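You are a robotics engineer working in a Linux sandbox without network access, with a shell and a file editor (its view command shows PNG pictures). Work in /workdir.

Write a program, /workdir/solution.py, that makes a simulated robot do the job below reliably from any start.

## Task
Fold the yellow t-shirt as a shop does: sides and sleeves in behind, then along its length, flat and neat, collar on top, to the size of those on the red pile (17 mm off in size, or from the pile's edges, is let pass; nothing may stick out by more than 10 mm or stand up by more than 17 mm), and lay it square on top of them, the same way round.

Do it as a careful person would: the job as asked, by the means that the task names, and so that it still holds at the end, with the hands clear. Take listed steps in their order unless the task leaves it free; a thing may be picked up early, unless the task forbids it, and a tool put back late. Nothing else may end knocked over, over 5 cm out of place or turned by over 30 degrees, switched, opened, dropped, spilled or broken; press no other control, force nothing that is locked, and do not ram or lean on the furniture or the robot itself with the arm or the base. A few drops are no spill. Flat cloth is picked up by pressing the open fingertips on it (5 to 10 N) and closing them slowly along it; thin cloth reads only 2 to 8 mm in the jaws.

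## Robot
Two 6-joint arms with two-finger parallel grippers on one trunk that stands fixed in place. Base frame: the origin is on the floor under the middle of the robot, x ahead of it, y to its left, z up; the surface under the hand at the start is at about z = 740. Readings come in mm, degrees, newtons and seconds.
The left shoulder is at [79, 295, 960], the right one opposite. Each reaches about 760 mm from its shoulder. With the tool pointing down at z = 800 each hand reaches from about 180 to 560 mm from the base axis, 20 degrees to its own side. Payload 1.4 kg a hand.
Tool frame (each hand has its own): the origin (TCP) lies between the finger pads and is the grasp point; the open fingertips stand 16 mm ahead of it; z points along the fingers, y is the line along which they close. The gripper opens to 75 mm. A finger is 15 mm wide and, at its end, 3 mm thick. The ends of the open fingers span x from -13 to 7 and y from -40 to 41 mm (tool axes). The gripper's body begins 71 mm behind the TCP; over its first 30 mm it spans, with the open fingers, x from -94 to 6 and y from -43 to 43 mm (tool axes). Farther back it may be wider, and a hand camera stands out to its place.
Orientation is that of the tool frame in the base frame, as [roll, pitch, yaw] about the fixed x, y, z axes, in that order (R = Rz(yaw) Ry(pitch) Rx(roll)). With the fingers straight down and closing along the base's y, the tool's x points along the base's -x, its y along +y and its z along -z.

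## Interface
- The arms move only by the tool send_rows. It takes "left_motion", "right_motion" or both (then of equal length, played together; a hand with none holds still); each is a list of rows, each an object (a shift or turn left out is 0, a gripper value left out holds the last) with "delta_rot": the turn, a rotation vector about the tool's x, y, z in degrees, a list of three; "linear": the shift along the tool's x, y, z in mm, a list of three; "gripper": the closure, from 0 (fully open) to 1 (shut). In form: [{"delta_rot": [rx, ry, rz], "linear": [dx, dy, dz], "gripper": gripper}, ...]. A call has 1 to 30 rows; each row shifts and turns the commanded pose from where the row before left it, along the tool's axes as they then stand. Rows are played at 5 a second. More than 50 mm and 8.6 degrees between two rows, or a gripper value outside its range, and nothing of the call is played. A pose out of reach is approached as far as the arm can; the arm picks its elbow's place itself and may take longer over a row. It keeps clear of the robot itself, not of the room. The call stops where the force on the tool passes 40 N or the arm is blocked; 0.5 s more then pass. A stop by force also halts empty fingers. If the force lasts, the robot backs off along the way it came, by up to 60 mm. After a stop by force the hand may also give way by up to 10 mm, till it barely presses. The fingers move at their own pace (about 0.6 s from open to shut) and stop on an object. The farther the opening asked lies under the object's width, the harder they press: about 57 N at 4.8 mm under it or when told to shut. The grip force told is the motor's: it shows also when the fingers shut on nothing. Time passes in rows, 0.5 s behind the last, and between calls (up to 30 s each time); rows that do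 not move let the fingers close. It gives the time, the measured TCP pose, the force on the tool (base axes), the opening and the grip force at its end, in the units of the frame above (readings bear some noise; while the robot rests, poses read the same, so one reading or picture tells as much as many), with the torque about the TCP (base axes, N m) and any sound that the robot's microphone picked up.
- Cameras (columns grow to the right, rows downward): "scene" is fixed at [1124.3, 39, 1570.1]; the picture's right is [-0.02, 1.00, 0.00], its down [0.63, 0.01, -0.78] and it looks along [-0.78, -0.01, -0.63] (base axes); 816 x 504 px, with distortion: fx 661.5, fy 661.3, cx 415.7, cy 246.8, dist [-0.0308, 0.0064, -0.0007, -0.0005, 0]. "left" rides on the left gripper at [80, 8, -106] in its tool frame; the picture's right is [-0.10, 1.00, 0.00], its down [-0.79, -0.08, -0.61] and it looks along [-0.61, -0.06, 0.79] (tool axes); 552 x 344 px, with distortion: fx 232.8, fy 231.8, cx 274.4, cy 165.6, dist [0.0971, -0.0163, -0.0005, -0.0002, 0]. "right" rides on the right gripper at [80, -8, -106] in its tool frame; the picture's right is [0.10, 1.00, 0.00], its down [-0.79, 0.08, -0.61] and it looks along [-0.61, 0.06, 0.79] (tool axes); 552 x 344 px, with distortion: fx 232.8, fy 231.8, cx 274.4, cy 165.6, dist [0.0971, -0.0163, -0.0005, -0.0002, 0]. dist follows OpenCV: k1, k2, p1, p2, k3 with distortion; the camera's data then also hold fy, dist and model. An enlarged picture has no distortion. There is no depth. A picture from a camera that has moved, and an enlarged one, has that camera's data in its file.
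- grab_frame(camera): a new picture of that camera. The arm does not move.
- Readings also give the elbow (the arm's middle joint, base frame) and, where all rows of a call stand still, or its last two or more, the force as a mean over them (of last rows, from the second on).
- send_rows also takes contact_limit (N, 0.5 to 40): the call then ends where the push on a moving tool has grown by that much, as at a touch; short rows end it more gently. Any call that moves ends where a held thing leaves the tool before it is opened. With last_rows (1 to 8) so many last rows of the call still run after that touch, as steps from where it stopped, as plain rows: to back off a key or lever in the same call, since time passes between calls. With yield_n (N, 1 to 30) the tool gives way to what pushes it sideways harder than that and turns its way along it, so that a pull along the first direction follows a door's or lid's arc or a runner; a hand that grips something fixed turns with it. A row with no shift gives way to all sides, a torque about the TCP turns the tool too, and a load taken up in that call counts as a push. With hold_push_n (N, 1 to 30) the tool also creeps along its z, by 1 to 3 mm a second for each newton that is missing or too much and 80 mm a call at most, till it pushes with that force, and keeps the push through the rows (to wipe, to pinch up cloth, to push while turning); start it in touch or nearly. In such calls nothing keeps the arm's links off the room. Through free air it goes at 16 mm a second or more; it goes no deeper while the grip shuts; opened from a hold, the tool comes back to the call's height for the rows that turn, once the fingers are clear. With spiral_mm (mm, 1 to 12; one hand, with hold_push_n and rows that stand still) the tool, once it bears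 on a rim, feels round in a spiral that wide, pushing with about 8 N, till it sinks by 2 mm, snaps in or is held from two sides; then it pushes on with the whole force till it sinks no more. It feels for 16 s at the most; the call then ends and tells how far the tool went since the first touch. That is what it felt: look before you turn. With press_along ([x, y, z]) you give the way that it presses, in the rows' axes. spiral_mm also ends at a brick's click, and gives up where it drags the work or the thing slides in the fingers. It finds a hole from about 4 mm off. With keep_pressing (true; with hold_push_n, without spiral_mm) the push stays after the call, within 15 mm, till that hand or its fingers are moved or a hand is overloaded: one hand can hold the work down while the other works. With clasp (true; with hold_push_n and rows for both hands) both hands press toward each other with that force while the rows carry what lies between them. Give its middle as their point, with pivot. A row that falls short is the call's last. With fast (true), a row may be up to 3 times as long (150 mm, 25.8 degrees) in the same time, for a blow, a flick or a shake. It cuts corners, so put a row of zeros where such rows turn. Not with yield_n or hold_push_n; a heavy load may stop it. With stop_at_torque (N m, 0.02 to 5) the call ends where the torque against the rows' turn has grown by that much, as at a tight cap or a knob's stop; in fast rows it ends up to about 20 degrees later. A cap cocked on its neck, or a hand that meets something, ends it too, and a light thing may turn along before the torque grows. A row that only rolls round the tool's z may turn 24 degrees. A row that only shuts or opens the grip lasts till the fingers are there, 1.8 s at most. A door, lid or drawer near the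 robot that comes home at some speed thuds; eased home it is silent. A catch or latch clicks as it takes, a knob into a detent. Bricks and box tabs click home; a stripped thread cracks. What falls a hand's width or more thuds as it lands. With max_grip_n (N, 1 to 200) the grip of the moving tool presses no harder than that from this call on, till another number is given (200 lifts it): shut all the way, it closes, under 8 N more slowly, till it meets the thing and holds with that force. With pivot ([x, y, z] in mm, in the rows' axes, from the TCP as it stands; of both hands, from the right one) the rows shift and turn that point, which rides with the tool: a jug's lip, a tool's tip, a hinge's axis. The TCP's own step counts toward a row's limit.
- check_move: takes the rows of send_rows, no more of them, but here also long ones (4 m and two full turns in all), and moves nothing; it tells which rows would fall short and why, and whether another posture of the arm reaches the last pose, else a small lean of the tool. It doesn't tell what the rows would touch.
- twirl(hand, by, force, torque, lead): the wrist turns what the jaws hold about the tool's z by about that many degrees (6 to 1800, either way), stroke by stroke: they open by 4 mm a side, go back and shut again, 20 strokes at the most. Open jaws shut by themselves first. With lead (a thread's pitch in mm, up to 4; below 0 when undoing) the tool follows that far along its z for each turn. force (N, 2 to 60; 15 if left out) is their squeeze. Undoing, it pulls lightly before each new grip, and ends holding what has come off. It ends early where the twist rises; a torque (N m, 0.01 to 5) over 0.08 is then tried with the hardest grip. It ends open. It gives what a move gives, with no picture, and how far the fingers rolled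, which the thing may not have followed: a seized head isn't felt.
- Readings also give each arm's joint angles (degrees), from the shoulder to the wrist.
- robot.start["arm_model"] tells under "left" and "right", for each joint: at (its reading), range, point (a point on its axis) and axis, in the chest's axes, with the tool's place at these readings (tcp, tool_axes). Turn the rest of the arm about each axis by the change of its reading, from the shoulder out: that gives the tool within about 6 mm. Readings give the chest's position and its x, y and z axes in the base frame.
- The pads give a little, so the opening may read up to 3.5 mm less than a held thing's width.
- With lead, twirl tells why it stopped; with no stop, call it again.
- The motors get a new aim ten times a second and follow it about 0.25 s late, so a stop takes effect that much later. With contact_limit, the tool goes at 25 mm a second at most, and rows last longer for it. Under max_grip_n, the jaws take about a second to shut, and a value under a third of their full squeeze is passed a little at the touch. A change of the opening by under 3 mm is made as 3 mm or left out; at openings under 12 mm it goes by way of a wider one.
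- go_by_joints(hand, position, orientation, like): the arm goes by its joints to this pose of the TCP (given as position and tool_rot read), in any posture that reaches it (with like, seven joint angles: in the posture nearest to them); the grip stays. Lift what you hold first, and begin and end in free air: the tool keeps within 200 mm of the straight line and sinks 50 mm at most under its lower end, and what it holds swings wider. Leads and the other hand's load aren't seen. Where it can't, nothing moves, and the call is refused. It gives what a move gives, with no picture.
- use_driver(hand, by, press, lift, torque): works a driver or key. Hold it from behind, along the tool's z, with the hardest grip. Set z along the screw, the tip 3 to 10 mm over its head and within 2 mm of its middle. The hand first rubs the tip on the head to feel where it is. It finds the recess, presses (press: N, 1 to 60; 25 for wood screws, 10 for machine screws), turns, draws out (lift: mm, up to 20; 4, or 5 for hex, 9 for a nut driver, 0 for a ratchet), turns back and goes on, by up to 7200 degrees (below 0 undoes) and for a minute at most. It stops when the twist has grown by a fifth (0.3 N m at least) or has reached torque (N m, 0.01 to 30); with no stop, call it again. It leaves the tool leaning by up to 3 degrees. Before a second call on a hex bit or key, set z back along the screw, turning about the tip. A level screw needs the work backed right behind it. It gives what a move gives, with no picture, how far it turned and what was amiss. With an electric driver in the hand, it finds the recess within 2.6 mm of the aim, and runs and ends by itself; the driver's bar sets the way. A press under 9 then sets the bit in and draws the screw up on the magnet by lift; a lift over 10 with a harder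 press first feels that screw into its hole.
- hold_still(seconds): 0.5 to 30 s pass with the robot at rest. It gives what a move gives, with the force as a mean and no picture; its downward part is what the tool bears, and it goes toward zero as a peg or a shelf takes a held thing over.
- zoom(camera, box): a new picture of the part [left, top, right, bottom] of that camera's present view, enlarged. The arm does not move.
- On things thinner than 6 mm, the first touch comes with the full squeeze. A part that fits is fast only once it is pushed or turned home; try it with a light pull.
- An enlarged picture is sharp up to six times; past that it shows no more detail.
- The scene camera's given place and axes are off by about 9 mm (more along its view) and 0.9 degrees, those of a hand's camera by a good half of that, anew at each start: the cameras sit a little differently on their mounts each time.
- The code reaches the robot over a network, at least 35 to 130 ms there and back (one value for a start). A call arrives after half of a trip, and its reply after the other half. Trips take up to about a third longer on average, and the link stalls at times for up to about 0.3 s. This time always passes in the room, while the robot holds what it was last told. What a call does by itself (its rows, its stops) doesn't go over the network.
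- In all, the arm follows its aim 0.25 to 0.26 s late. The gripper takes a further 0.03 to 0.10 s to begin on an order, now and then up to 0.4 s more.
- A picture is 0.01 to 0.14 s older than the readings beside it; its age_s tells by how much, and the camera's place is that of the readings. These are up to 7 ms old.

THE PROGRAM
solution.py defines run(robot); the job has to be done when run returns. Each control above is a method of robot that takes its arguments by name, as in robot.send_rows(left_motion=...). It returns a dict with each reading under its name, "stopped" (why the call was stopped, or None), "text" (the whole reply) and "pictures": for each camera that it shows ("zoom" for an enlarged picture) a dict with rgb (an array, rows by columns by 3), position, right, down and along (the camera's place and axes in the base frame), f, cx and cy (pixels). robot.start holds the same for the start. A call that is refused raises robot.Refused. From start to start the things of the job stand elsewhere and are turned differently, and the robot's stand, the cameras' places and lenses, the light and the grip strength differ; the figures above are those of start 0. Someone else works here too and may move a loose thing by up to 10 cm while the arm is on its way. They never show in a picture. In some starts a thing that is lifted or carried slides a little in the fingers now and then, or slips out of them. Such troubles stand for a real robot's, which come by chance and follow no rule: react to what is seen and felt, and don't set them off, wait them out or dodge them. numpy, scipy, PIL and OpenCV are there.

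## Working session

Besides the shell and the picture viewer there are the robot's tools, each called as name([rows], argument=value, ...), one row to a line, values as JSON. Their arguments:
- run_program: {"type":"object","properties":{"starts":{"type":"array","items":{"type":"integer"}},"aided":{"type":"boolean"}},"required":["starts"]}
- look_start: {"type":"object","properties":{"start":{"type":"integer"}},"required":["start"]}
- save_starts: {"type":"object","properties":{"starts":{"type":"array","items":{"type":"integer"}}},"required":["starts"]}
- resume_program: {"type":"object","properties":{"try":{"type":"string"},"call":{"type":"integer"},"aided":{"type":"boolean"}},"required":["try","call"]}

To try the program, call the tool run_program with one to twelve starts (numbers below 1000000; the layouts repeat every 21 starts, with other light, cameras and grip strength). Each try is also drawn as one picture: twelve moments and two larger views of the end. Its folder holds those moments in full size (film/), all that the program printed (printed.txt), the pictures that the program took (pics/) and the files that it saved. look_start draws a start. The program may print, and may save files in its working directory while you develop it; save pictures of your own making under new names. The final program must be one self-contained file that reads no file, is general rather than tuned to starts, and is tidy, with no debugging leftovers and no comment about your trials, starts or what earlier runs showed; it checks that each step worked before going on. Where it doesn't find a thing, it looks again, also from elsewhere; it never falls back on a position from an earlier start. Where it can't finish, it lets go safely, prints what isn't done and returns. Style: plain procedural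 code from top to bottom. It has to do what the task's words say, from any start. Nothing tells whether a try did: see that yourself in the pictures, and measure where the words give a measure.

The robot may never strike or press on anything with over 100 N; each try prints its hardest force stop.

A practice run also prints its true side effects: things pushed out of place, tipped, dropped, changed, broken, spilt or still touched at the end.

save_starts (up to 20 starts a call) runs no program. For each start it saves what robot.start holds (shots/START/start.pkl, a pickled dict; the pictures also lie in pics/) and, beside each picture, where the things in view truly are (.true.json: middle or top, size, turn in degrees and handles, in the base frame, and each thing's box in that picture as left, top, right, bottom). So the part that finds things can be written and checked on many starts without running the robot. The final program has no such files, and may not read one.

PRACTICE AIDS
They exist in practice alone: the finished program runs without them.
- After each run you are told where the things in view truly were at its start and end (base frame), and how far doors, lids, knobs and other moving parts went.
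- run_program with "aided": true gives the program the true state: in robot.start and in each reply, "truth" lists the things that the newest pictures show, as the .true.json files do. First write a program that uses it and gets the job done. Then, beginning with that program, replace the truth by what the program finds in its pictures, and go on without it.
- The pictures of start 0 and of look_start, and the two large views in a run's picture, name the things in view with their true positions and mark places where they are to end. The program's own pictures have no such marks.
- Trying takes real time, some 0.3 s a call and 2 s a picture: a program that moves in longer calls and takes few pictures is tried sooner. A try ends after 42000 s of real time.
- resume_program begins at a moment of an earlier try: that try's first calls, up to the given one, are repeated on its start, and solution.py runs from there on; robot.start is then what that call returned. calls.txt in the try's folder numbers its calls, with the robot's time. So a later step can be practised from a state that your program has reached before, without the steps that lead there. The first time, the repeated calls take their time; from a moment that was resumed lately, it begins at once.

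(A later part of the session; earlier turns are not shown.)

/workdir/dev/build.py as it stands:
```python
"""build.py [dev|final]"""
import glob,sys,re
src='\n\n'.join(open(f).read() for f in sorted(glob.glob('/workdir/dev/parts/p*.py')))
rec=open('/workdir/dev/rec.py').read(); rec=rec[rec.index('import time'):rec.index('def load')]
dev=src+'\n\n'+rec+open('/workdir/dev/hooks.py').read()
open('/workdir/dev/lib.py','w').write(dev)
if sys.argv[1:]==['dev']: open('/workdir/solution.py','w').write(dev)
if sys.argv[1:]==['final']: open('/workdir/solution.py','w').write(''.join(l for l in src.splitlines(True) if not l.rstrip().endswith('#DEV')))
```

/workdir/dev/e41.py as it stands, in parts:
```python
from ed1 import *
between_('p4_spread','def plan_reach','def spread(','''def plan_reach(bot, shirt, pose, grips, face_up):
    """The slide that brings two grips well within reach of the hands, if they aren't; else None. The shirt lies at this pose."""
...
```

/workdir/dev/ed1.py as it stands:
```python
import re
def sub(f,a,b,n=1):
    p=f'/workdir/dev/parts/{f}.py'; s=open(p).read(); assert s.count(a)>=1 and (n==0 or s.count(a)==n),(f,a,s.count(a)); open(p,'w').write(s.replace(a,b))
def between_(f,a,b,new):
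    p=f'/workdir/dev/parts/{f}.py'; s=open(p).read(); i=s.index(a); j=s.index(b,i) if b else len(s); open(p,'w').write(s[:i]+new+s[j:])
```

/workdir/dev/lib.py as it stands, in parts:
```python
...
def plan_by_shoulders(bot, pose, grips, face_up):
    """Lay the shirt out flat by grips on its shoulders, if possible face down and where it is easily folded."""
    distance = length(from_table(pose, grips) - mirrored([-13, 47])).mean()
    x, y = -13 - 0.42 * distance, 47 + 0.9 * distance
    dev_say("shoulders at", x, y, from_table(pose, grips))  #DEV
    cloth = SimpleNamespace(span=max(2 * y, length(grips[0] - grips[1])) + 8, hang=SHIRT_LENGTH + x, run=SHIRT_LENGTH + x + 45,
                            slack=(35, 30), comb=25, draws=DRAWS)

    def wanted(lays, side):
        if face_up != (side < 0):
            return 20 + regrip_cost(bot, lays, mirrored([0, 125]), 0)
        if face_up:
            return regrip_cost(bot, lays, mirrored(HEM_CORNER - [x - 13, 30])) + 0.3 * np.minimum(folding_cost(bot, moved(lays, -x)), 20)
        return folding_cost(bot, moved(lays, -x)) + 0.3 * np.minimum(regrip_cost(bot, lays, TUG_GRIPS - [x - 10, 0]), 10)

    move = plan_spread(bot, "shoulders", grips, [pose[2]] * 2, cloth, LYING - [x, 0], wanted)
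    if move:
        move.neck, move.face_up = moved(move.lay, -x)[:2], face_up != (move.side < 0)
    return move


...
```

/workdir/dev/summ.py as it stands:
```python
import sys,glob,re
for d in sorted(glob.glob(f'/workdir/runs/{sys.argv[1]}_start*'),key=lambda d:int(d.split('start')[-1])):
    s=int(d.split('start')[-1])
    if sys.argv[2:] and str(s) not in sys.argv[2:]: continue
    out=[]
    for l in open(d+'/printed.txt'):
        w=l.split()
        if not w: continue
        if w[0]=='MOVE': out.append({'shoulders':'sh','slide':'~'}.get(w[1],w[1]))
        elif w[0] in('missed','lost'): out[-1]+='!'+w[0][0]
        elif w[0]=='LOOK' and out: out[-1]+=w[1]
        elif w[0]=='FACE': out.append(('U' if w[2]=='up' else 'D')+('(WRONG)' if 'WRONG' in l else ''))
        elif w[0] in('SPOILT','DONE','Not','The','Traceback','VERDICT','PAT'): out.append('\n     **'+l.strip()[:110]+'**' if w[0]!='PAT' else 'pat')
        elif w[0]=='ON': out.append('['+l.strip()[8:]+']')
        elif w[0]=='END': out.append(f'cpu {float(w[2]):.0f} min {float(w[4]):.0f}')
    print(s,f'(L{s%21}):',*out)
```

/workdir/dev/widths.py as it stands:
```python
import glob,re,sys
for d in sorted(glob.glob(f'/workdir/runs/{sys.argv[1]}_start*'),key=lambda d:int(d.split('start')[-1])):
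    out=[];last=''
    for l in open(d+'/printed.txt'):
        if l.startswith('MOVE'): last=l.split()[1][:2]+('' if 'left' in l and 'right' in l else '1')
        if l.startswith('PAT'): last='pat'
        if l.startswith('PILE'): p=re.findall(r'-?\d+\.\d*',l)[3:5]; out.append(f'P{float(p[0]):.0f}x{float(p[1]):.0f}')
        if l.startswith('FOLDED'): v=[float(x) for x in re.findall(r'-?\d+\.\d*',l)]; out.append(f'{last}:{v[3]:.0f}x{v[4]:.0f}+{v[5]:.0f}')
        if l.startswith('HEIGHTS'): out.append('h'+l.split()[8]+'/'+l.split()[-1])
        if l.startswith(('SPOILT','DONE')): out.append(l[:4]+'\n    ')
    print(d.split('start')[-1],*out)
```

```bash
cd /workdir/dev; python3 - <<'EOF'
from ed1 import *
sub('p4_spread','x, y = -13 - 0.42 * distance, 47 + 0.9 * distance','x, y = -14 - 0.42 * distance, 50 + 0.9 * distance')
EOF
grep -v "^   \|^  " /tmp/mock_17_True.txt | cut -c1-250 | grep "MOVE\|lays\|reach\|try at\|make way"
```

```text
MOVE line strain 0.2 cost 0.0 [420.  640.   82.5] left [381.5 254.3 741.2]->[420. 640. 755.] jaws [ 98.3 147.9] lean [10. 15.] 
MOVE ends strain 1.0 cost 10.1 [500.  400.    7.5] left [419.2 633.3 741.2]->[468.5 639.4 755. ] jaws [83.8 85.7] lean [10. 15.] right [360.6 184.1 743.3]->[531.5 160.6 755. ] jaws [113.1 112.1] lean [28. 45.] 
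lays []
make way [ 270.3  498.4 -205.8] -> [286.8 387.8 150. ] share 1 totals [6.5 6.6 6.7]
reach? 3.5262583272534798
MOVE slide strain 1.0 cost 3.5 [ 286.8  387.8 -210. ] left [426.2 545.1 744.9]->[445.8 423.1 744.9] jaws [124.2 120. ] lean [7.5 7.5] right [301.6 287.7 748.3]->[302.8 175.4 746.4] jaws [154.2 150. ] lean [37.5 20. ] 
lays [('shoulders', 35)]
reach? False
MOVE shoulders strain 2.5 cost 35.3 [600.  320.  352.5] right [257.7 258.2 743.3]->[583.5 194.5 755. ] jaws [ 169.3 -137.3] lean [28. 60.] left [389.5 464.9 741.2]->[616.5 445.5 755. ] jaws [149.3 177.5] lean [10. 30.] 
try at [640.5 315.9  -9. ] handicap 0 strain 109.7 rough 30.3
make way [640.5 315.9  -9. ] -> [565. 487.  30.] share 1 totals [ inf  inf  inf 12.5 12.  14.4  inf]
MOVE slide strain 1.1 cost 5.0 [565. 487.  30.] left [452.1 457.  744.9]->[329.8 478.3 744.6] jaws [ 96. 135.] lean [7.5 5. ] right [309.2 256.8 747.8]->[344.6 232.8 748.3] jaws [ 156. -165.] lean [32.5 37.5] 
try at [565.4 486.2  29.9] handicap 0 strain 3.0 rough 5.0
MOVE side strain 3.0 cost 0.0  left [580.  234.  743.3]->[463.4 435.3 762. ] jaws [120.1 123. ] lean [28. 15.] right [276.  156.  741.2]->[236.5 224.1 762. ] jaws [150.1 168.4] lean [10.  48.4] 
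try at [565.1 486.9  30. ] handicap 0 strain 230.2 rough 89.7
make way [565.1 486.9  30. ] -> [644.4 485.9  52.5] share 1 totals [ inf  inf 10.   8.6  8.8  inf]
MOVE slide strain 2.1 cost 3.4 [644.4 485.9  52.5] left [455.3 525.2 744.9]->[528.3 479.2 745.5] jaws [ 90.  112.5] lean [ 7.5 12.5] right [273.4 268.  747.8]->[458.9 171.9 748.7] jaws [ 165.  -172.5] lean [32.5 42.5] 
try at [644.4 485.4  52.4] handicap 0 strain 1.3 rough 3.7
MOVE side strain 1.3 cost 0.0  left [396.  530.  741.2]->[585.5 387.6 762. ] jaws [143.1 143.5] lean [10. 15.] right [280.  242.  743.3]->[353.8 186.5 762. ] jaws [163.1 161.9] lean [28. 30.] 
try at [513.2 315.   52.4] handicap 0 strain 117.2 rough 104.5
make way [513.2 315.   52.4] -> [456.  298.8 195. ] share 0.45 totals [14.3 13.7  inf 13.8  inf]
MOVE slide strain 2.7 cost 12.6 [485.9 310.  116.6] left [539.3 421.1 745.5]->[401.8 379.8 744.6] jaws [ 82.4 146.6] lean [12.5  5. ] right [395.8 198.4 748.3]->[539.7 153.5 748.9] jaws [ 97.4 161.6] lean [37.5 45. ] 
try at [486.1 310.1 116.5] handicap 0 strain 117.1 rough 98.0
try at [486.1 310.1 116.5] handicap 24.0 strain 2.4 rough 4.3
MOVE length strain 2.4 cost 0.0  left [404.  480.  741.2]->[494.1 299.1 768. ] jaws [116.5 118.7] lean [10. 15.] 
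try at [457.2 369.6 296.6] handicap 0 strain 428.3 rough 611.3
make way [457.2 369.6 296.6] -> [500. 340.  60.] share 1 totals [3.1 3.3 3.4 3.6 4.  4.3 4.6]
MOVE slide strain 0.3 cost 0.2 [500. 340. 420.] left [456.  358.4 744.6]->[510.  345.2 744.6] jaws [ 41.6 165. ] lean [5. 5.] 
try at [500.2 339.9 420.1] handicap 0 strain 0.7 rough 0.4
MOVE tow strain 0.7 cost 0.0  left [548.  264.  743.3]->[685.5  17.  796. ] jaws [150.1 155.7] lean [30.6 45. ] 
```

```bash
cd /workdir/dev; sed -i 's/^FLAT=\[\]/FLAT=[64,71,97]/' hooks.py; python3 build.py dev; rm -rf parts_D; cp -r parts parts_D; FLAT=1 timeout 200 ./py mock.py 1d 13u; python3 -m pyflakes ../solution.py 2>/dev/null | head
```

```text
1 dn 29s T145 line:0 ends:1 shoulders@154:1 side+1@154:2!gap16:travel<come_down[7] SLIDE@101:1 side-1@101:1 SLIDE@153:1 length@-27:2 SLIDE@-19:1 tow(132,252,0)@-17:0!low-11:let_go<carry_out[1]T pat@-17:0 pat@-17:0 pat@-17:0 pat@-17:0
13 up 39s T156 line:0 ends:1 shoulders@27:2 side+1@27:2 side-1s@27:2 side-1h@27:0 SLIDE@72:2 SLIDE@-168:3!low-5:slide<sl[6]T length@12:3 SLIDE@-56:0 tow(130,255,-0)@-57:1 pat@-57:0 pat@-57:0 pat@-57:0 pat@-57:0
```

run_program(starts=[63,74,97,82,80,77,58,64,65,68,71,45], aided=true)

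```text
start 63: the program ran to its end; ended at 815 s after 483 calls; force stops 0; side effects: none; picture: runs/032_start63/film.png
truly, at the start (base frame, mm): yellow t-shirt middle [426.0, 78.0, 773.0], its own corners (two of the hem, then the upper outer ends) [[365.0, 58.0, 741.0], [403.0, 63.0, 741.0], [486.0, 2.0, 741.0], [349.0, 131.0, 741.0]], the middle of its top edge [521.0, 101.0, 741.0], 22% lying open; folded red t-shirt middle [627.0, -185.0, 771.0], turned -46.0 degrees; folded red t-shirt middle [625.0, -184.0, 750.0], turned -48.0 degrees
truly, at the end (base frame, mm): yellow t-shirt middle [446.0, 174.0, 751.0], its own corners (two of the hem, then the upper outer ends) [[276.0, 124.0, 742.0], [279.0, 324.0, 742.0], [551.0, 280.0, 749.0], [510.0, 27.0, 742.0]], the middle of its top edge [605.0, 98.0, 742.0], 64% lying open

start 74: the program ran to its end; ended at 730 s after 470 calls; force stops 0; side effects: none; picture: runs/032_start74/film.png
truly, at the start (base frame, mm): yellow t-shirt middle [414.0, 140.0, 773.0], its own corners (two of the hem, then the upper outer ends) [[378.0, 87.0, 741.0], [404.0, 114.0, 741.0], [508.0, 115.0, 741.0], [321.0, 135.0, 741.0]], the middle of its top edge [476.0, 215.0, 741.0], 22% lying open
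truly, at the end (base frame, mm): yellow t-shirt middle [348.0, 256.0, 757.0], its own corners (two of the hem, then the upper outer ends) [[407.0, 108.0, 750.0], [486.0, 136.0, 741.0], [417.0, 189.0, 741.0], [261.0, 241.0, 746.0]], the middle of its top edge [339.0, 332.0, 757.0], 32% lying open

start 97: the program ran to its end; ended at 621 s after 402 calls; force stops 1, the hardest at 40 N; side effects: child tee is still touched; picture: runs/032_start97/film.png
truly, at the start (base frame, mm): yellow t-shirt middle [377.0, -372.0, 773.0], its own corners (two of the hem, then the upper outer ends) [[355.0, -311.0, 741.0], [362.0, -349.0, 741.0], [303.0, -434.0, 741.0], [428.0, -293.0, 741.0]], the middle of its top edge [403.0, -466.0, 741.0], 22% lying open; folded red t-shirt middle [116.0, -514.0, 771.0], turned -146.0 degrees; folded red t-shirt middle [114.0, -513.0, 750.0], turned -149.0 degrees
truly, at the end (base frame, mm): yellow t-shirt middle [116.0, -514.0, 797.0], its own corners (two of the hem, then the upper outer ends) [[221.0, -564.0, 788.0], [111.0, -592.0, 790.0], [67.0, -559.0, 790.0], [124.0, -469.0, 787.0]], the middle of its top edge [180.0, -598.0, 783.0], 26% lying open; folded red t-shirt middle [116.0, -514.0, 771.0], turned -146.0 degrees; folded red t-shirt middle [114.0, -513.0, 750.0], turned -149.0 degrees

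start 82: the program ran to its end; ended at 553 s after 371 calls; force stops 0; side effects: none; picture: runs/032_start82/film.png
truly, at the start (base frame, mm): yellow t-shirt middle [371.0, -346.0, 773.0], its own corners (two of the hem, then the upper outer ends) [[353.0, -284.0, 741.0], [357.0, -322.0, 741.0], [292.0, -403.0, 741.0], [427.0, -271.0, 741.0]], the middle of its top edge [390.0, -442.0, 741.0], 22% lying open; folded red t-shirt middle [209.0, -594.0, 771.0], turned -157.0 degrees; folded red t-shirt middle [214.0, -587.0, 750.0], turned -160.0 degrees
truly, at the end (base frame, mm): yellow t-shirt middle [471.0, -213.0, 756.0], its own corners (two of the hem, then the upper outer ends) [[526.0, -335.0, 743.0], [461.0, -417.0, 743.0], [499.0, -334.0, 776.0], [479.0, -79.0, 741.0]], the middle of its top edge [489.0, -113.0, 783.0], 32% lying open; folded red t-shirt middle [210.0, -594.0, 771.0], turned -157.0 degrees; folded red t-shirt middle [214.0, -587.0, 750.0], turned -160.0 degrees

start 80: the program ran to its end; ended at 909 s after 495 calls; force stops 0; side effects: none; picture: runs/032_start80/film.png
truly, at the start (base frame, mm): yellow t-shirt middle [367.0, 345.0, 773.0], its own corners (two of the hem, then the upper outer ends) [[334.0, 290.0, 741.0], [359.0, 319.0, 741.0], [462.0, 326.0, 741.0], [274.0, 336.0, 741.0]], the middle of its top edge [425.0, 424.0, 741.0], 22% lying open; folded red t-shirt middle [646.0, 93.0, 771.0], turned -30.0 degrees; folded red t-shirt middle [639.0, 99.0, 750.0], turned -33.0 degrees
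truly, at the end (base frame, mm): yellow t-shirt middle [437.0, 366.0, 744.0], its own corners (two of the hem, then the upper outer ends) [[191.0, 473.0, 755.0], [454.0, 624.0, 749.0], [650.0, 404.0, 741.0], [276.0, 161.0, 745.0]], the middle of its top edge [535.0, 197.0, 744.0], 95% lying open

start 77: the program ran to its end; ended at 1086 s after 632 calls; force stops 0; side effects: none; picture: runs/032_start77/film.png
truly, at the start (base frame, mm): yellow t-shirt middle [329.0, 418.0, 772.0], its own corners (two of the hem, then the upper outer ends) [[296.0, 362.0, 741.0], [321.0, 391.0, 741.0], [424.0, 400.0, 741.0], [235.0, 407.0, 741.0]], the middle of its top edge [385.0, 498.0, 741.0], 22% lying open; folded red t-shirt middle [614.0, 161.0, 771.0], turned -40.0 degrees; folded red t-shirt middle [610.0, 165.0, 750.0], turned -43.0 degrees
truly, at the end (base frame, mm): yellow t-shirt middle [305.0, 520.0, 749.0], its own corners (two of the hem, then the upper outer ends) [[81.0, 501.0, 752.0], [223.0, 735.0, 746.0], [397.0, 439.0, 765.0], [395.0, 471.0, 749.0]], the middle of its top edge [481.0, 446.0, 742.0], 54% lying open

start 58: the program ran to its end; ended at 847 s after 482 calls; force stops 0; side effects: none; picture: runs/032_start58/film.png
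truly, at the start (base frame, mm): yellow t-shirt middle [333.0, 381.0, 772.0], its own corners (two of the hem, then the upper outer ends) [[305.0, 323.0, 741.0], [327.0, 354.0, 741.0], [429.0, 371.0, 741.0], [241.0, 363.0, 741.0]], the middle of its top edge [382.0, 466.0, 741.0], 22% lying open; folded red t-shirt middle [543.0, 71.0, 771.0], turned -56.0 degrees; folded red t-shirt middle [542.0, 69.0, 750.0], turned -59.0 degrees
truly, at the end (base frame, mm): yellow t-shirt middle [337.0, 314.0, 758.0], its own corners (two of the hem, then the upper outer ends) [[280.0, 273.0, 767.0], [353.0, 161.0, 742.0], [413.0, 417.0, 741.0], [405.0, 460.0, 748.0]], the middle of its top edge [367.0, 352.0, 741.0], 29% lying open

start 64: the program ran to its end; ended at 615 s after 374 calls; force stops 0; side effects: none; picture: runs/032_start64/film.png
truly, at the start (base frame, mm): yellow t-shirt middle [508.0, -76.0, 773.0], its own corners (two of the hem, then the upper outer ends) [[446.0, -58.0, 741.0], [480.0, -75.0, 741.0], [513.0, -173.0, 741.0], [475.0, 11.0, 741.0]], the middle of its top edge [599.0, -112.0, 741.0], 22% lying open; folded red t-shirt middle [493.0, -376.0, 771.0], turned -109.0 degrees; folded red t-shirt middle [491.0, -370.0, 750.0], turned -112.0 degrees
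truly, at the end (base frame, mm): yellow t-shirt middle [451.0, -99.0, 754.0], its own corners (two of the hem, then the upper outer ends) [[290.0, 72.0, 746.0], [417.0, -99.0, 741.0], [692.0, -152.0, 761.0], [302.0, -71.0, 741.0]], the middle of its top edge [495.0, -214.0, 742.0], 42% lying open; folded red t-shirt middle [493.0, -376.0, 771.0], turned -109.0 degrees

start 65: the program ran to its end; ended at 618 s after 388 calls; force stops 0; side effects: none; picture: runs/032_start65/film.png
truly, at the start (base frame, mm): yellow t-shirt middle [394.0, 143.0, 772.0], its own corners (two of the hem, then the upper outer ends) [[329.0, 146.0, 741.0], [366.0, 137.0, 741.0], [422.0, 50.0, 741.0], [341.0, 220.0, 741.0]], the middle of its top edge [491.0, 130.0, 741.0], 22% lying open; folded red t-shirt middle [426.0, -261.0, 771.0], turned -92.0 degrees; folded red t-shirt middle [425.0, -260.0, 750.0], turned -95.0 degrees
truly, at the end (base frame, mm): yellow t-shirt middle [481.0, 222.0, 753.0], its own corners (two of the hem, then the upper outer ends) [[466.0, 201.0, 741.0], [502.0, 16.0, 742.0], [466.0, 56.0, 771.0], [524.0, 455.0, 752.0]], the middle of its top edge [535.0, 288.0, 769.0], 41% lying open; folded red t-shirt middle [426.0, -261.0, 771.0], turned -92.0 degrees

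start 68: the program ran to its end; ended at 643 s after 416 calls; force stops 0; side effects: none; picture: runs/032_start68/film.png
truly, at the start (base frame, mm): yellow t-shirt middle [461.0, -253.0, 773.0], its own corners (two of the hem, then the upper outer ends) [[401.0, -231.0, 741.0], [434.0, -250.0, 741.0], [460.0, -350.0, 741.0], [434.0, -163.0, 741.0]], the middle of its top edge [550.0, -294.0, 741.0], 22% lying open; folded red t-shirt middle [522.0, -508.0, 771.0], turned -80.0 degrees; folded red t-shirt middle [521.0, -499.0, 750.0], turned -82.0 degrees
truly, at the end (base frame, mm): yellow t-shirt middle [477.0, 15.0, 764.0], its own corners (two of the hem, then the upper outer ends) [[472.0, 72.0, 742.0], [450.0, 208.0, 742.0], [450.0, -43.0, 776.0], [499.0, 36.0, 741.0]], the middle of its top edge [472.0, -102.0, 769.0], 24% lying open

start 71: the program ran to its end; ended at 636 s after 368 calls; force stops 0; side effects: none; picture: runs/032_start71/film.png
truly, at the start (base frame, mm): yellow t-shirt middle [484.0, 98.0, 772.0], its own corners (two of the hem, then the upper outer ends) [[419.0, 100.0, 741.0], [456.0, 92.0, 741.0], [513.0, 5.0, 741.0], [430.0, 174.0, 741.0]], the middle of its top edge [581.0, 86.0, 741.0], 22% lying open; folded red t-shirt middle [506.0, -257.0, 771.0], turned -71.0 degrees; folded red t-shirt middle [504.0, -252.0, 750.0], turned -73.0 degrees
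truly, at the end (base frame, mm): yellow t-shirt middle [487.0, 174.0, 756.0], its own corners (two of the hem, then the upper outer ends) [[417.0, 26.0, 746.0], [390.0, 80.0, 755.0], [591.0, 209.0, 741.0], [493.0, 288.0, 769.0]], the middle of its top edge [546.0, 227.0, 742.0], 37% lying open

start 45: the program ran to its end; ended at 651 s after 414 calls; force stops 0; side effects: none; picture: runs/032_start45/film.png
truly, at the start (base frame, mm): yellow t-shirt middle [465.0, -296.0, 772.0], its own corners (two of the hem, then the upper outer ends) [[426.0, -245.0, 741.0], [444.0, -279.0, 741.0], [413.0, -378.0, 741.0], [490.0, -206.0, 741.0]], the middle of its top edge [518.0, -379.0, 741.0], 22% lying open; folded red t-shirt middle [268.0, -499.0, 771.0], turned -131.0 degrees; folded red t-shirt middle [272.0, -495.0, 750.0], turned -133.0 degrees
truly, at the end (base frame, mm): yellow t-shirt middle [566.0, -126.0, 754.0], its own corners (two of the hem, then the upper outer ends) [[517.0, -231.0, 741.0], [551.0, -353.0, 743.0], [607.0, -229.0, 761.0], [535.0, 9.0, 741.0]], the middle of its top edge [615.0, 23.0, 742.0], 36% lying open; folded red t-shirt middle [268.0, -499.0, 771.0], turned -131.0 degrees; folded red t-shirt middle [272.0, -495.0, 750.0], turned -133.0 degrees
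```

```bash
cd /workdir/dev; ls /workdir; ls -la /workdir/dev | head -100; python3 summ.py 032 2>&1 | head -300
```

```text
dev
pics
runs
shots
solution.py
start0
view
total 30744
drwxr-xr-x 14 agent agent     4096 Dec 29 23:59 .
drwxr-xr-x  8 agent agent     4096 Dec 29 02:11 ..
drwxr-xr-x  2 agent agent     4096 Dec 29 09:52 __pycache__
-rwxr-xr-x  1 agent agent      237 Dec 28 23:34 both.sh
-rw-r--r--  1 agent agent      542 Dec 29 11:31 build.py
-rw-r--r--  1 agent agent     6285 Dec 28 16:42 cal0.py
-rw-r--r--  1 agent agent      883 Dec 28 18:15 cal1.py
-rw-r--r--  1 agent agent     4530 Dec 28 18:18 cal2.py
-rw-r--r--  1 agent agent  2803397 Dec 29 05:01 collars.pkl
-rw-r--r--  1 agent agent 10831808 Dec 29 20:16 collars2.pkl
-rw-r--r--  1 agent agent     5853 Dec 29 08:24 dbg.py
-rw-r--r--  1 agent agent     1857 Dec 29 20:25 e30.py
-rw-r--r--  1 agent agent    15080 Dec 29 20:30 e31.py
-rw-r--r--  1 agent agent    14204 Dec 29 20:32 e32.py
-rw-r--r--  1 agent agent     1012 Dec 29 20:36 e33.py
-rw-r--r--  1 agent agent     3963 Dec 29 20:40 e34.py
-rw-r--r--  1 agent agent     6793 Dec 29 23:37 e35.py
-rw-r--r--  1 agent agent     2878 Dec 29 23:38 e36.py
-rw-r--r--  1 agent agent     4200 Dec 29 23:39 e37.py
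-rw-r--r--  1 agent agent      994 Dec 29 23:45 e38.py
-rw-r--r--  1 agent agent     1485 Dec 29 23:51 e39.py
-rw-r--r--  1 agent agent     2120 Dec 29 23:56 e40.py
-rw-r--r--  1 agent agent     3514 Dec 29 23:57 e41.py
-rw-r--r--  1 agent agent      346 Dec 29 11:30 ed1.py
-rw-r--r--  1 agent agent    10868 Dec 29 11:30 ed2.py
-rw-r--r--  1 agent agent    19533 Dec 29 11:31 ed3.py
-rw-r--r--  1 agent agent   997696 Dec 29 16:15 ends.pkl
-rw-r--r--  1 agent agent    11458 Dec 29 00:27 ex.py
-rw-r--r--  1 agent agent    11713 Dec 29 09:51 ex2.py
-rw-r--r--  1 agent agent     5779 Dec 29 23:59 hooks.py
-rw-r--r--  1 agent agent     2359 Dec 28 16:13 kin.py
-rw-r--r--  1 agent agent    11736 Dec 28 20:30 layouts.pkl
-rw-r--r--  1 agent agent   129997 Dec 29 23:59 lib.py
-rw-r--r--  1 agent agent      716 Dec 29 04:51 mk16.py
-rw-r--r--  1 agent agent     1132 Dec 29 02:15 mkset.py
-rw-r--r--  1 agent agent     6699 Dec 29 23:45 mock.py
-rw-r--r--  1 agent agent     1595 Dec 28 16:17 mot0.py
-rw-r--r--  1 agent agent    74222 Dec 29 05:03 neckR.pkl
drwxr-xr-x  2 agent agent     4096 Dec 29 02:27 parts
drwxr-xr-x  2 agent agent     4096 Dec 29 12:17 parts_A
drwxr-xr-x  2 agent agent     4096 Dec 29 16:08 parts_A2
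drwxr-xr-x  2 agent agent     4096 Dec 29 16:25 parts_B
drwxr-xr-x  2 agent agent     4096 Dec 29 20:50 parts_C
drwxr-xr-x  2 agent agent     4096 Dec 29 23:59 parts_D
drwxr-xr-x  2 agent agent     4096 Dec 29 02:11 parts_old1
drwxr-xr-x  2 agent agent     4096 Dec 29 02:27 parts_old2
drwxr-xr-x  2 agent agent     4096 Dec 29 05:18 parts_old3
drwxr-xr-x  2 agent agent     4096 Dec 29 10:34 parts_old4
drwxr-xr-x  2 agent agent     4096 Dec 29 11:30 parts_old5
-rw-r--r--  1 agent agent      608 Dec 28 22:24 peeks.py
-rwxr-xr-x  1 agent agent       64 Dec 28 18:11 py
-rw-r--r--  1 agent agent     2086 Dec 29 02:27 rec.py
-rw-r--r--  1 agent agent 10577863 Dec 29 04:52 set016.pkl
-rw-r--r--  1 agent agent  4764892 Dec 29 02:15 setA.pkl
-rw-r--r--  1 agent agent      834 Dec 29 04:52 sets.py
-rw-r--r--  1 agent agent      819 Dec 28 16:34 sheet.py
-rw-r--r--  1 agent agent     1548 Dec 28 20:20 show.py
-rw-r--r--  1 agent agent     1606 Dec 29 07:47 show2.py
-rw-r--r--  1 agent agent     1252 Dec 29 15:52 show3.py
-rw-r--r--  1 agent agent      895 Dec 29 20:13 show4.py
-rw-r--r--  1 agent agent     1231 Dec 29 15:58 show5.py
-rw-r--r--  1 agent agent      822 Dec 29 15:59 show6.py
-rw-r--r--  1 agent agent     1274 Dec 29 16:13 show7.py
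-rw-r--r--  1 agent agent     1618 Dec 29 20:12 show8.py
-rw-r--r--  1 agent agent      617 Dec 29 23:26 show9.py
-rw-r--r--  1 agent agent   616155 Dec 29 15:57 slides.pkl
-rw-r--r--  1 agent agent      935 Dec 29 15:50 summ.py
-rw-r--r--  1 agent agent      616 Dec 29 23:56 t_17.py
-rw-r--r--  1 agent agent      363 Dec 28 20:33 t_carry.py
-rw-r--r--  1 agent agent     1963 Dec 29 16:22 t_cg.py
-rw-r--r--  1 agent agent      517 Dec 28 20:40 t_close.py
-rw-r--r--  1 agent agent      588 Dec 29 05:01 t_col.py
-rw-r--r--  1 agent agent      619 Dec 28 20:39 t_cuff.py
-rw-r--r--  1 agent agent      621 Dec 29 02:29 t_drag.py
-rw-r--r--  1 agent agent      593 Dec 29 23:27 t_drawn.py
-rw-r--r--  1 agent agent      992 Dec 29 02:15 t_face.py
-rw-r--r--  1 agent agent     1099 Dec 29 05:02 t_face2.py
-rw-r--r--  1 agent agent      801 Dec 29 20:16 t_face3.py
-rw-r--r--  1 agent agent     1256 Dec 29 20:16 t_face4.py
-rw-r--r--  1 agent agent      245 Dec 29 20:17 t_face5.py
-rw-r--r--  1 agent agent     1974 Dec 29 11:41 t_feas.py
-rw-r--r--  1 agent agent     2128 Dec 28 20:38 t_fric.py
-rw-r--r--  1 agent agent     1032 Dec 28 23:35 t_gap.py
-rw-r--r--  1 agent agent     1551 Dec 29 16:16 t_h2.py
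-rw-r--r--  1 agent agent     1493 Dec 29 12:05 t_hard.py
-rw-r--r--  1 agent agent     2790 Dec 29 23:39 t_hardn.py
-rw-r--r--  1 agent agent     2112 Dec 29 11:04 t_height.py
-rw-r--r--  1 agent agent     1189 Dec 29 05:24 t_held.py
-rw-r--r--  1 agent agent     1191 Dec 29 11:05 t_hull.py
-rw-r--r--  1 agent agent     1229 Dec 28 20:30 t_lay.py
-rw-r--r--  1 agent agent      862 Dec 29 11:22 t_lay2.py
-rw-r--r--  1 agent agent     1520 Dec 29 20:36 t_lay3.py
-rw-r--r--  1 agent agent     1765 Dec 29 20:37 t_lay4.py
-rw-r--r--  1 agent agent      995 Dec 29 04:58 t_layouts.py
-rw-r--r--  1 agent agent      785 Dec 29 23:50 t_len.py
-rw-r--r--  1 agent agent      742 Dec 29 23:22 t_map.py
-rw-r--r--  1 agent agent      765 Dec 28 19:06 t_match.py
-rw-r--r--  1 agent agent     1191 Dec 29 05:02 t_neck.py
-rw-r--r--  1 agent agent     1868 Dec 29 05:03 t_neck2.py
45 (L3): line#59 line#71 ends#86 hem#104 U sh#119 line#131 ends#146 hem#158 ~#172 hem#187 D sh#205 D tug#220 D side#249 ~#260 side#280 ~#291 length#310 ~#321 tow#333 [[-8.  -2.8] turn 2.9 size [217.4 181.6] off 12.8] nudge#348 [[-3.3 -1.1] turn 2.6 size [217.1 178.6] off 7.5] nudge#360 [[-1.5 -2.3] turn 2.0 size [225.2 180.1] off 6.3] pat pat pat pat pat pat pat#388 [[-3.7 -3.1] turn 1.5 size [224.2 181.4] off 6.1] U 
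     **VERDICT size [-5.3 -3. ] corners [-8.8 -1.8 -3.4 -7.6  1.3 -4.5 -4.1  1.3] out 7.6 red 0** 
     **SPOILT marginal it is not of the pile's size (-2.7)**#401 line#413 
     **Not done: dev time limit** cpu 132 min 130
58 (L16): line#62 ends#77 cuffs#92 ~#106 hem ~#131 U ~#151 U ~#173 U sh ~#201 ~#215 hem ~#243 U sh ~#267 D ~#283 hem ~#311 U sh ~#336 D line#351 ends#366 D ~#380 D ~#394 D sh#409 ~#420 hem ~#439 ~#450 hem ~#469 line#481 
     **Not done: dev time limit** cpu 246 min 132
63 (L0): line#56 ends#68 hem#80 U sh#95 D hem#112 D tug#130 D hem#148 D side!l#164 
     **SPOILT the shirt no longer lies flat (inf)**#174 D hem#192 ~#206 D hem#221 hem#233 line#245 ends#257 D sh#271 D tug#286 D tug#301 D sh#316 D tug#331 D side#357 ~#368 ~#379 side#402 ~#413 
     **SPOILT the sides are not folded in to the pile's width (inf)**#420 hem#435 U(WRONG) ~#449 U sh#467 hem#482 
     **Not done: dev time limit** cpu 188 min 142
64 (L1): line#59 ends#71 hem#86 U sh#101 hem#116 D sh#133 D side#155 ~#169 side#192 ~#203 length#223 ~#234 tow#246 [[-7.3  3.9] turn 7.1 size [237.2 194.2] off 20.2] nudge#258 
     **SPOILT the shirt is not folded to the pile's size (inf)**#265 line#277 ends#292 hem#307 D sh#322 line#334 ends#346 line#358 ends!l#373 
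     **Not done: dev time limit** cpu 120 min 120
65 (L2): line#59 ends#71 hem#83 U sh#97 hem#109 D sh#123 D side#149 
     **SPOILT the shirt no longer lies flat (inf)**#159 line#174 ends#189 hem#204 D ~#221 D sh#235 D side#258 ~#272 side#292 ~#303 length#322 ~#333 tow!m#344 tow#356 [[ 5.7 47.1] turn 45.3 size [234.  186.8] off 157.9] nudge#368 
     **SPOILT the shirt is not folded to the pile's size (inf)**#375 line#387 
     **Not done: dev time limit** cpu 131 min 117
68 (L5): line#65 ends#77 U sh#95 hem#107 D side#130 ~#141 side#161 length#180 ~#191 
     **SPOILT the shirt is not folded to the pile's size (inf)**#201 line#213 line#225 ends#237 D sh#254 D hem#268 D side#290 ~#304 side#324 length!m#341 ~#352 length#372 ~#383 tow#396 
     **SPOILT the shirt is not folded to the pile's size (inf)**#403 line#415 
     **Not done: dev time limit** cpu 132 min 123
71 (L8): line#62 ends#77 cuffs#89 hem#101 D sh#116 D sh#131 ~#142 hem#154 hem#169 D tug#183 line#195 ends#207 hem#219 ~#230 hem#242 ~#253 D tug#267 D tug#281 hem!m#296 line#308 ends#320 hem#332 ~#343 hem#355 line#367 
     **Not done: dev time limit** cpu 132 min 120
74 (L11): line#62 ends#77 U sh#92 D side#117 side#134 side#150 ~#164 length#184 ~#195 tow#208 
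     **SPOILT the shirt is not folded to the pile's size (inf)**#218 line#230 line#245 ends#257 hem#269 U sh#284 D tug#299 D tug#320 D hem#334 D side#357 side#373 side#389 ~#403 length#423 ~#434 tow#447 
     **SPOILT the shirt is not folded to the pile's size (inf)**#457 line#469 
     **Not done: dev time limit** cpu 154 min 138
77 (L14): line#62 ends#77 ~#91 ~#102 hem ~#121 U(WRONG) tug#148 U(WRONG) tug#172 line#184 ends#208 line#220 ends#238 ~#252 hem ~#274 D ~#291 
     **SPOILT the shirt no longer lies flat (inf)**#304 D sh#322 D tug#340 D tug#355 D ~#378 D tug#396 D ~#413 D ~#430 D ~#450 D line#465 ends#483 ~#494 hem ~#516 D ~#533 
     **SPOILT the shirt no longer lies flat (inf)**#546 D sh#570 D side#588 side#604 ~#615 side#631 
     **Not done: dev time limit** cpu 310 min 141
80 (L17): line#62 ends#77 hem ~#93 U sh ~#115 D side#141 side#158 side#178 ~#189 length#208 
     **SPOILT the shirt is not folded to the pile's size (inf)**#218 line#233 line#248 ends#263 D(WRONG) sh ~#285 line#300 ends#315 cuffs#333 hem ~#352 D sh#370 ~#381 hem ~#403 ~#417 D ~#437 D hem ~#459 D tug#477 D ~#494 
     **Not done: dev time limit** cpu 230 min 141
82 (L19): line#59 line#71 ends#83 D sh#97 ~#108 hem#120 D side#146 ~#157 side#177 ~#188 length#208 ~#219 tow#231 [[-9.8  1.4] turn 4.6 size [230.5 184.9] off 17.7] nudge!m#242 [[-13.8   1.7] turn 5.3 size [223.1 183.2] off 22.7] nudge#254 [[-8.4  2.3] turn 4.9 size [227.3 184.1] off 16.8] nudge#267 [[-8.1  2. ] turn 4.4 size [221.8 182.7] off 15.5] nudge#280 [[-6.9  3.1] turn 4.2 size [223.1 184.7] off 13.9] nudge#292 [[-6.5  3.5] turn 3.0 size [219.1 185.8] off 11.5] nudge#304 [[-9.9 -0.9] turn 1.5 size [222.9 190.6] off 12.5] pat pat pat pat pat pat#329 [[-10.8  -1.4] turn 1.2 size [225.6 192.4] off 13.0] pat pat pat#345 [[-12.3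  -3. ] turn 0.8 size [226.7 191.8] off 13.7] U 
     **VERDICT size [-0.1  4.4] corners [-13.7   0.8 -13.6  -2.4 -10.9  -6.7 -11.   -3.6] out 7.2 red 0** 
     **SPOILT cloth stands up (29.0)**#358 line#370 
     **Not done: dev time limit** cpu 112 min 124
97 (L13): line#62 line#74 line#86 ends#98 D sh#112 D hem!l#130 line!m#144 line#156 ends#168 line#180 ends#192 U sh#207 D tug#222 D side#244 side#261 side#278 ~#289 ~#300 ~#311 length#334 ~#345 tow!m#357 tow#372 [[14.3 -7.7] turn -9.5 size [212.8 202.4] off 32.4] nudge!m#386 [[14.4 -7.3] turn -9.8 size [214.4 202.7] off 33.3] nudge#401 
     **Not done: dev time limit** cpu 136 min 142
```

```bash
cd /workdir/dev; python3 widths.py 032 2>&1 | head -100; cat summ.py; cat show3.py; ls /workdir/runs | tail -30
```

```text
45 P230x186 si:431x170+9 sl:430x172+6 P230x184 le:206x179+4 sl1:216x180+3 to1:217x182+6 nu1:217x179+11 nu1:225x180+8 h38.0/41.0 pat:224x181+8 h30.0/32.0 SPOI
    
58 P228x183
63 P224x188 SPOI
     si:423x177+7 sl:431x151+22 SPOI
    
64 P226x185 si:425x169+12 sl:418x167+18 P227x185 le:241x188+12 sl1:246x193+10 to1:237x194+8 nu1:237x205+8 SPOI
    
65 P226x183 SPOI
     si:425x169+5 sl:429x174+4 P225x183 le:209x190+7 sl1:216x188+10 to1:212x185+4 to1:234x187+44 nu1:229x226+20 SPOI
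    
68 P222x190 si:429x170+7 P224x190 le:220x204+10 sl1:223x212+7 SPOI
     si:429x189+24 le:430x187+22 sl:424x190+20 P222x190 le:217x189+4 sl1:215x188+2 to1:248x222+33 SPOI
    
71 P224x183
74 P224x190 si1:430x177+3 sl1:423x178+14 P224x190 le:212x205+4 sl1:218x206+5 to1:220x224+10 SPOI
     si1:426x183+6 sl:428x188+6 P224x190 le:205x195+2 sl1:210x192+3 to1:223x211+8 SPOI
    
77 P225x183 SPOI
     SPOI
    
80 P232x185 si1:426x182+7 sl1:404x187+17 P234x185 le:223x205+11 SPOI
    
82 P231x190 si:430x178+6 sl:429x175+4 P227x187 le:208x177+5 sl1:213x177+4 to1:230x185+8 nu1:223x183+8 nu1:227x184+8 nu1:222x183+5 nu1:223x185+10 nu1:219x186+14 nu1:223x191+9 h70.0/36.0 pat:226x192+7 h70.0/32.0 pat:227x192+7 h70.0/32.0 SPOI
    
97 P222x191 si1:427x188+8 sl:418x185+8 sl:424x180+6 sl:429x186+4 P225x193 le:220x195+4 sl1:224x201+3 to1:223x201+3 to1:213x202+7 nu1:214x203+7
import sys,glob,re
for d in sorted(glob.glob(f'/workdir/runs/{sys.argv[1]}_start*'),key=lambda d:int(d.split('start')[-1])):
    s=int(d.split('start')[-1])
    if sys.argv[2:] and str(s) not in sys.argv[2:]: continue
    out=[]
    for l in open(d+'/printed.txt'):
        w=l.split()
        if not w: continue
        if w[0]=='MOVE': out.append({'shoulders':'sh','slide':'~'}.get(w[1],w[1]))
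        elif w[0] in('missed','lost'): out[-1]+='!'+w[0][0]
        elif w[0]=='LOOK' and out: out[-1]+=w[1]
        elif w[0]=='FACE': out.append(('U' if w[2]=='up' else 'D')+('(WRONG)' if 'WRONG' in l else ''))
        elif w[0] in('SPOILT','DONE','Not','The','Traceback','VERDICT','PAT'): out.append('\n     **'+l.strip()[:110]+'**' if w[0]!='PAT' else 'pat')
        elif w[0]=='ON': out.append('['+l.strip()[8:]+']')
        elif w[0]=='END': out.append(f'cpu {float(w[2]):.0f} min {float(w[4]):.0f}')
    print(s,f'(L{s%21}):',*out)
"""show3.py run [starts] : the folding phases, one row for each attempt"""
from dbg import *
import glob,os
from show import draw
from multiprocessing import Pool
opt=dict(a.split('=') for a in sys.argv[2:] if '=' in a); S=[a for a in sys.argv[2:] if '=' not in a]; N=int(opt.get('cols',7)); size=int(opt.get('size',640)); res=float(opt.get('res',2.4))
runs=[f'{sys.argv[1]}_start{s}' for s in S] or sorted((os.path.basename(p) for p in glob.glob(f'/workdir/runs/{sys.argv[1]}_*')),key=lambda r:int(r.split('start')[1]))
def one(r):
    L=looks(r); rows=[]; i=1; F=lambda i:i<len(L) and L[i][0].split()[0] in('side','slide','length') and L[i][3]['height']<40
    while i<len(L):
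        if F(i):
            j=i
            while F(j): j+=1
            keep=[n for n in range(i-1,j) if n<i or L[n][3]['marks'] and 'missed' not in L[n][0]][:N]
            row=[(draw(*L[n],size,res),f"{r.split('start')[1]} #{L[n][3]['n']} {L[n][0]} "+''.join(f"h{t['top_z']-740:.0f}" for t in L[n][3]['truth'] or [] if 'yellow' in t['name'])) for n in keep]
            rows+=row+[(row[0][0]*0,'')]*(N-len(row)); i=j
        else: i+=1
    return rows
with Pool(2) as p: R=sum(p.map(one,runs),[])
sheet([a for a,_ in R],'/workdir/view/a.png',N,labels=[b for _,b in R])
030_start35
030_start42
030_start43
030_start47
030_start54
030_start55
031_start37
031_start44
031_start46
031_start48
031_start49
031_start50
031_start53
031_start56
031_start57
031_start59
031_start61
031_start76
032_start45
032_start58
032_start63
032_start64
032_start65
032_start68
032_start71
032_start74
032_start77
032_start80
032_start82
032_start97
```

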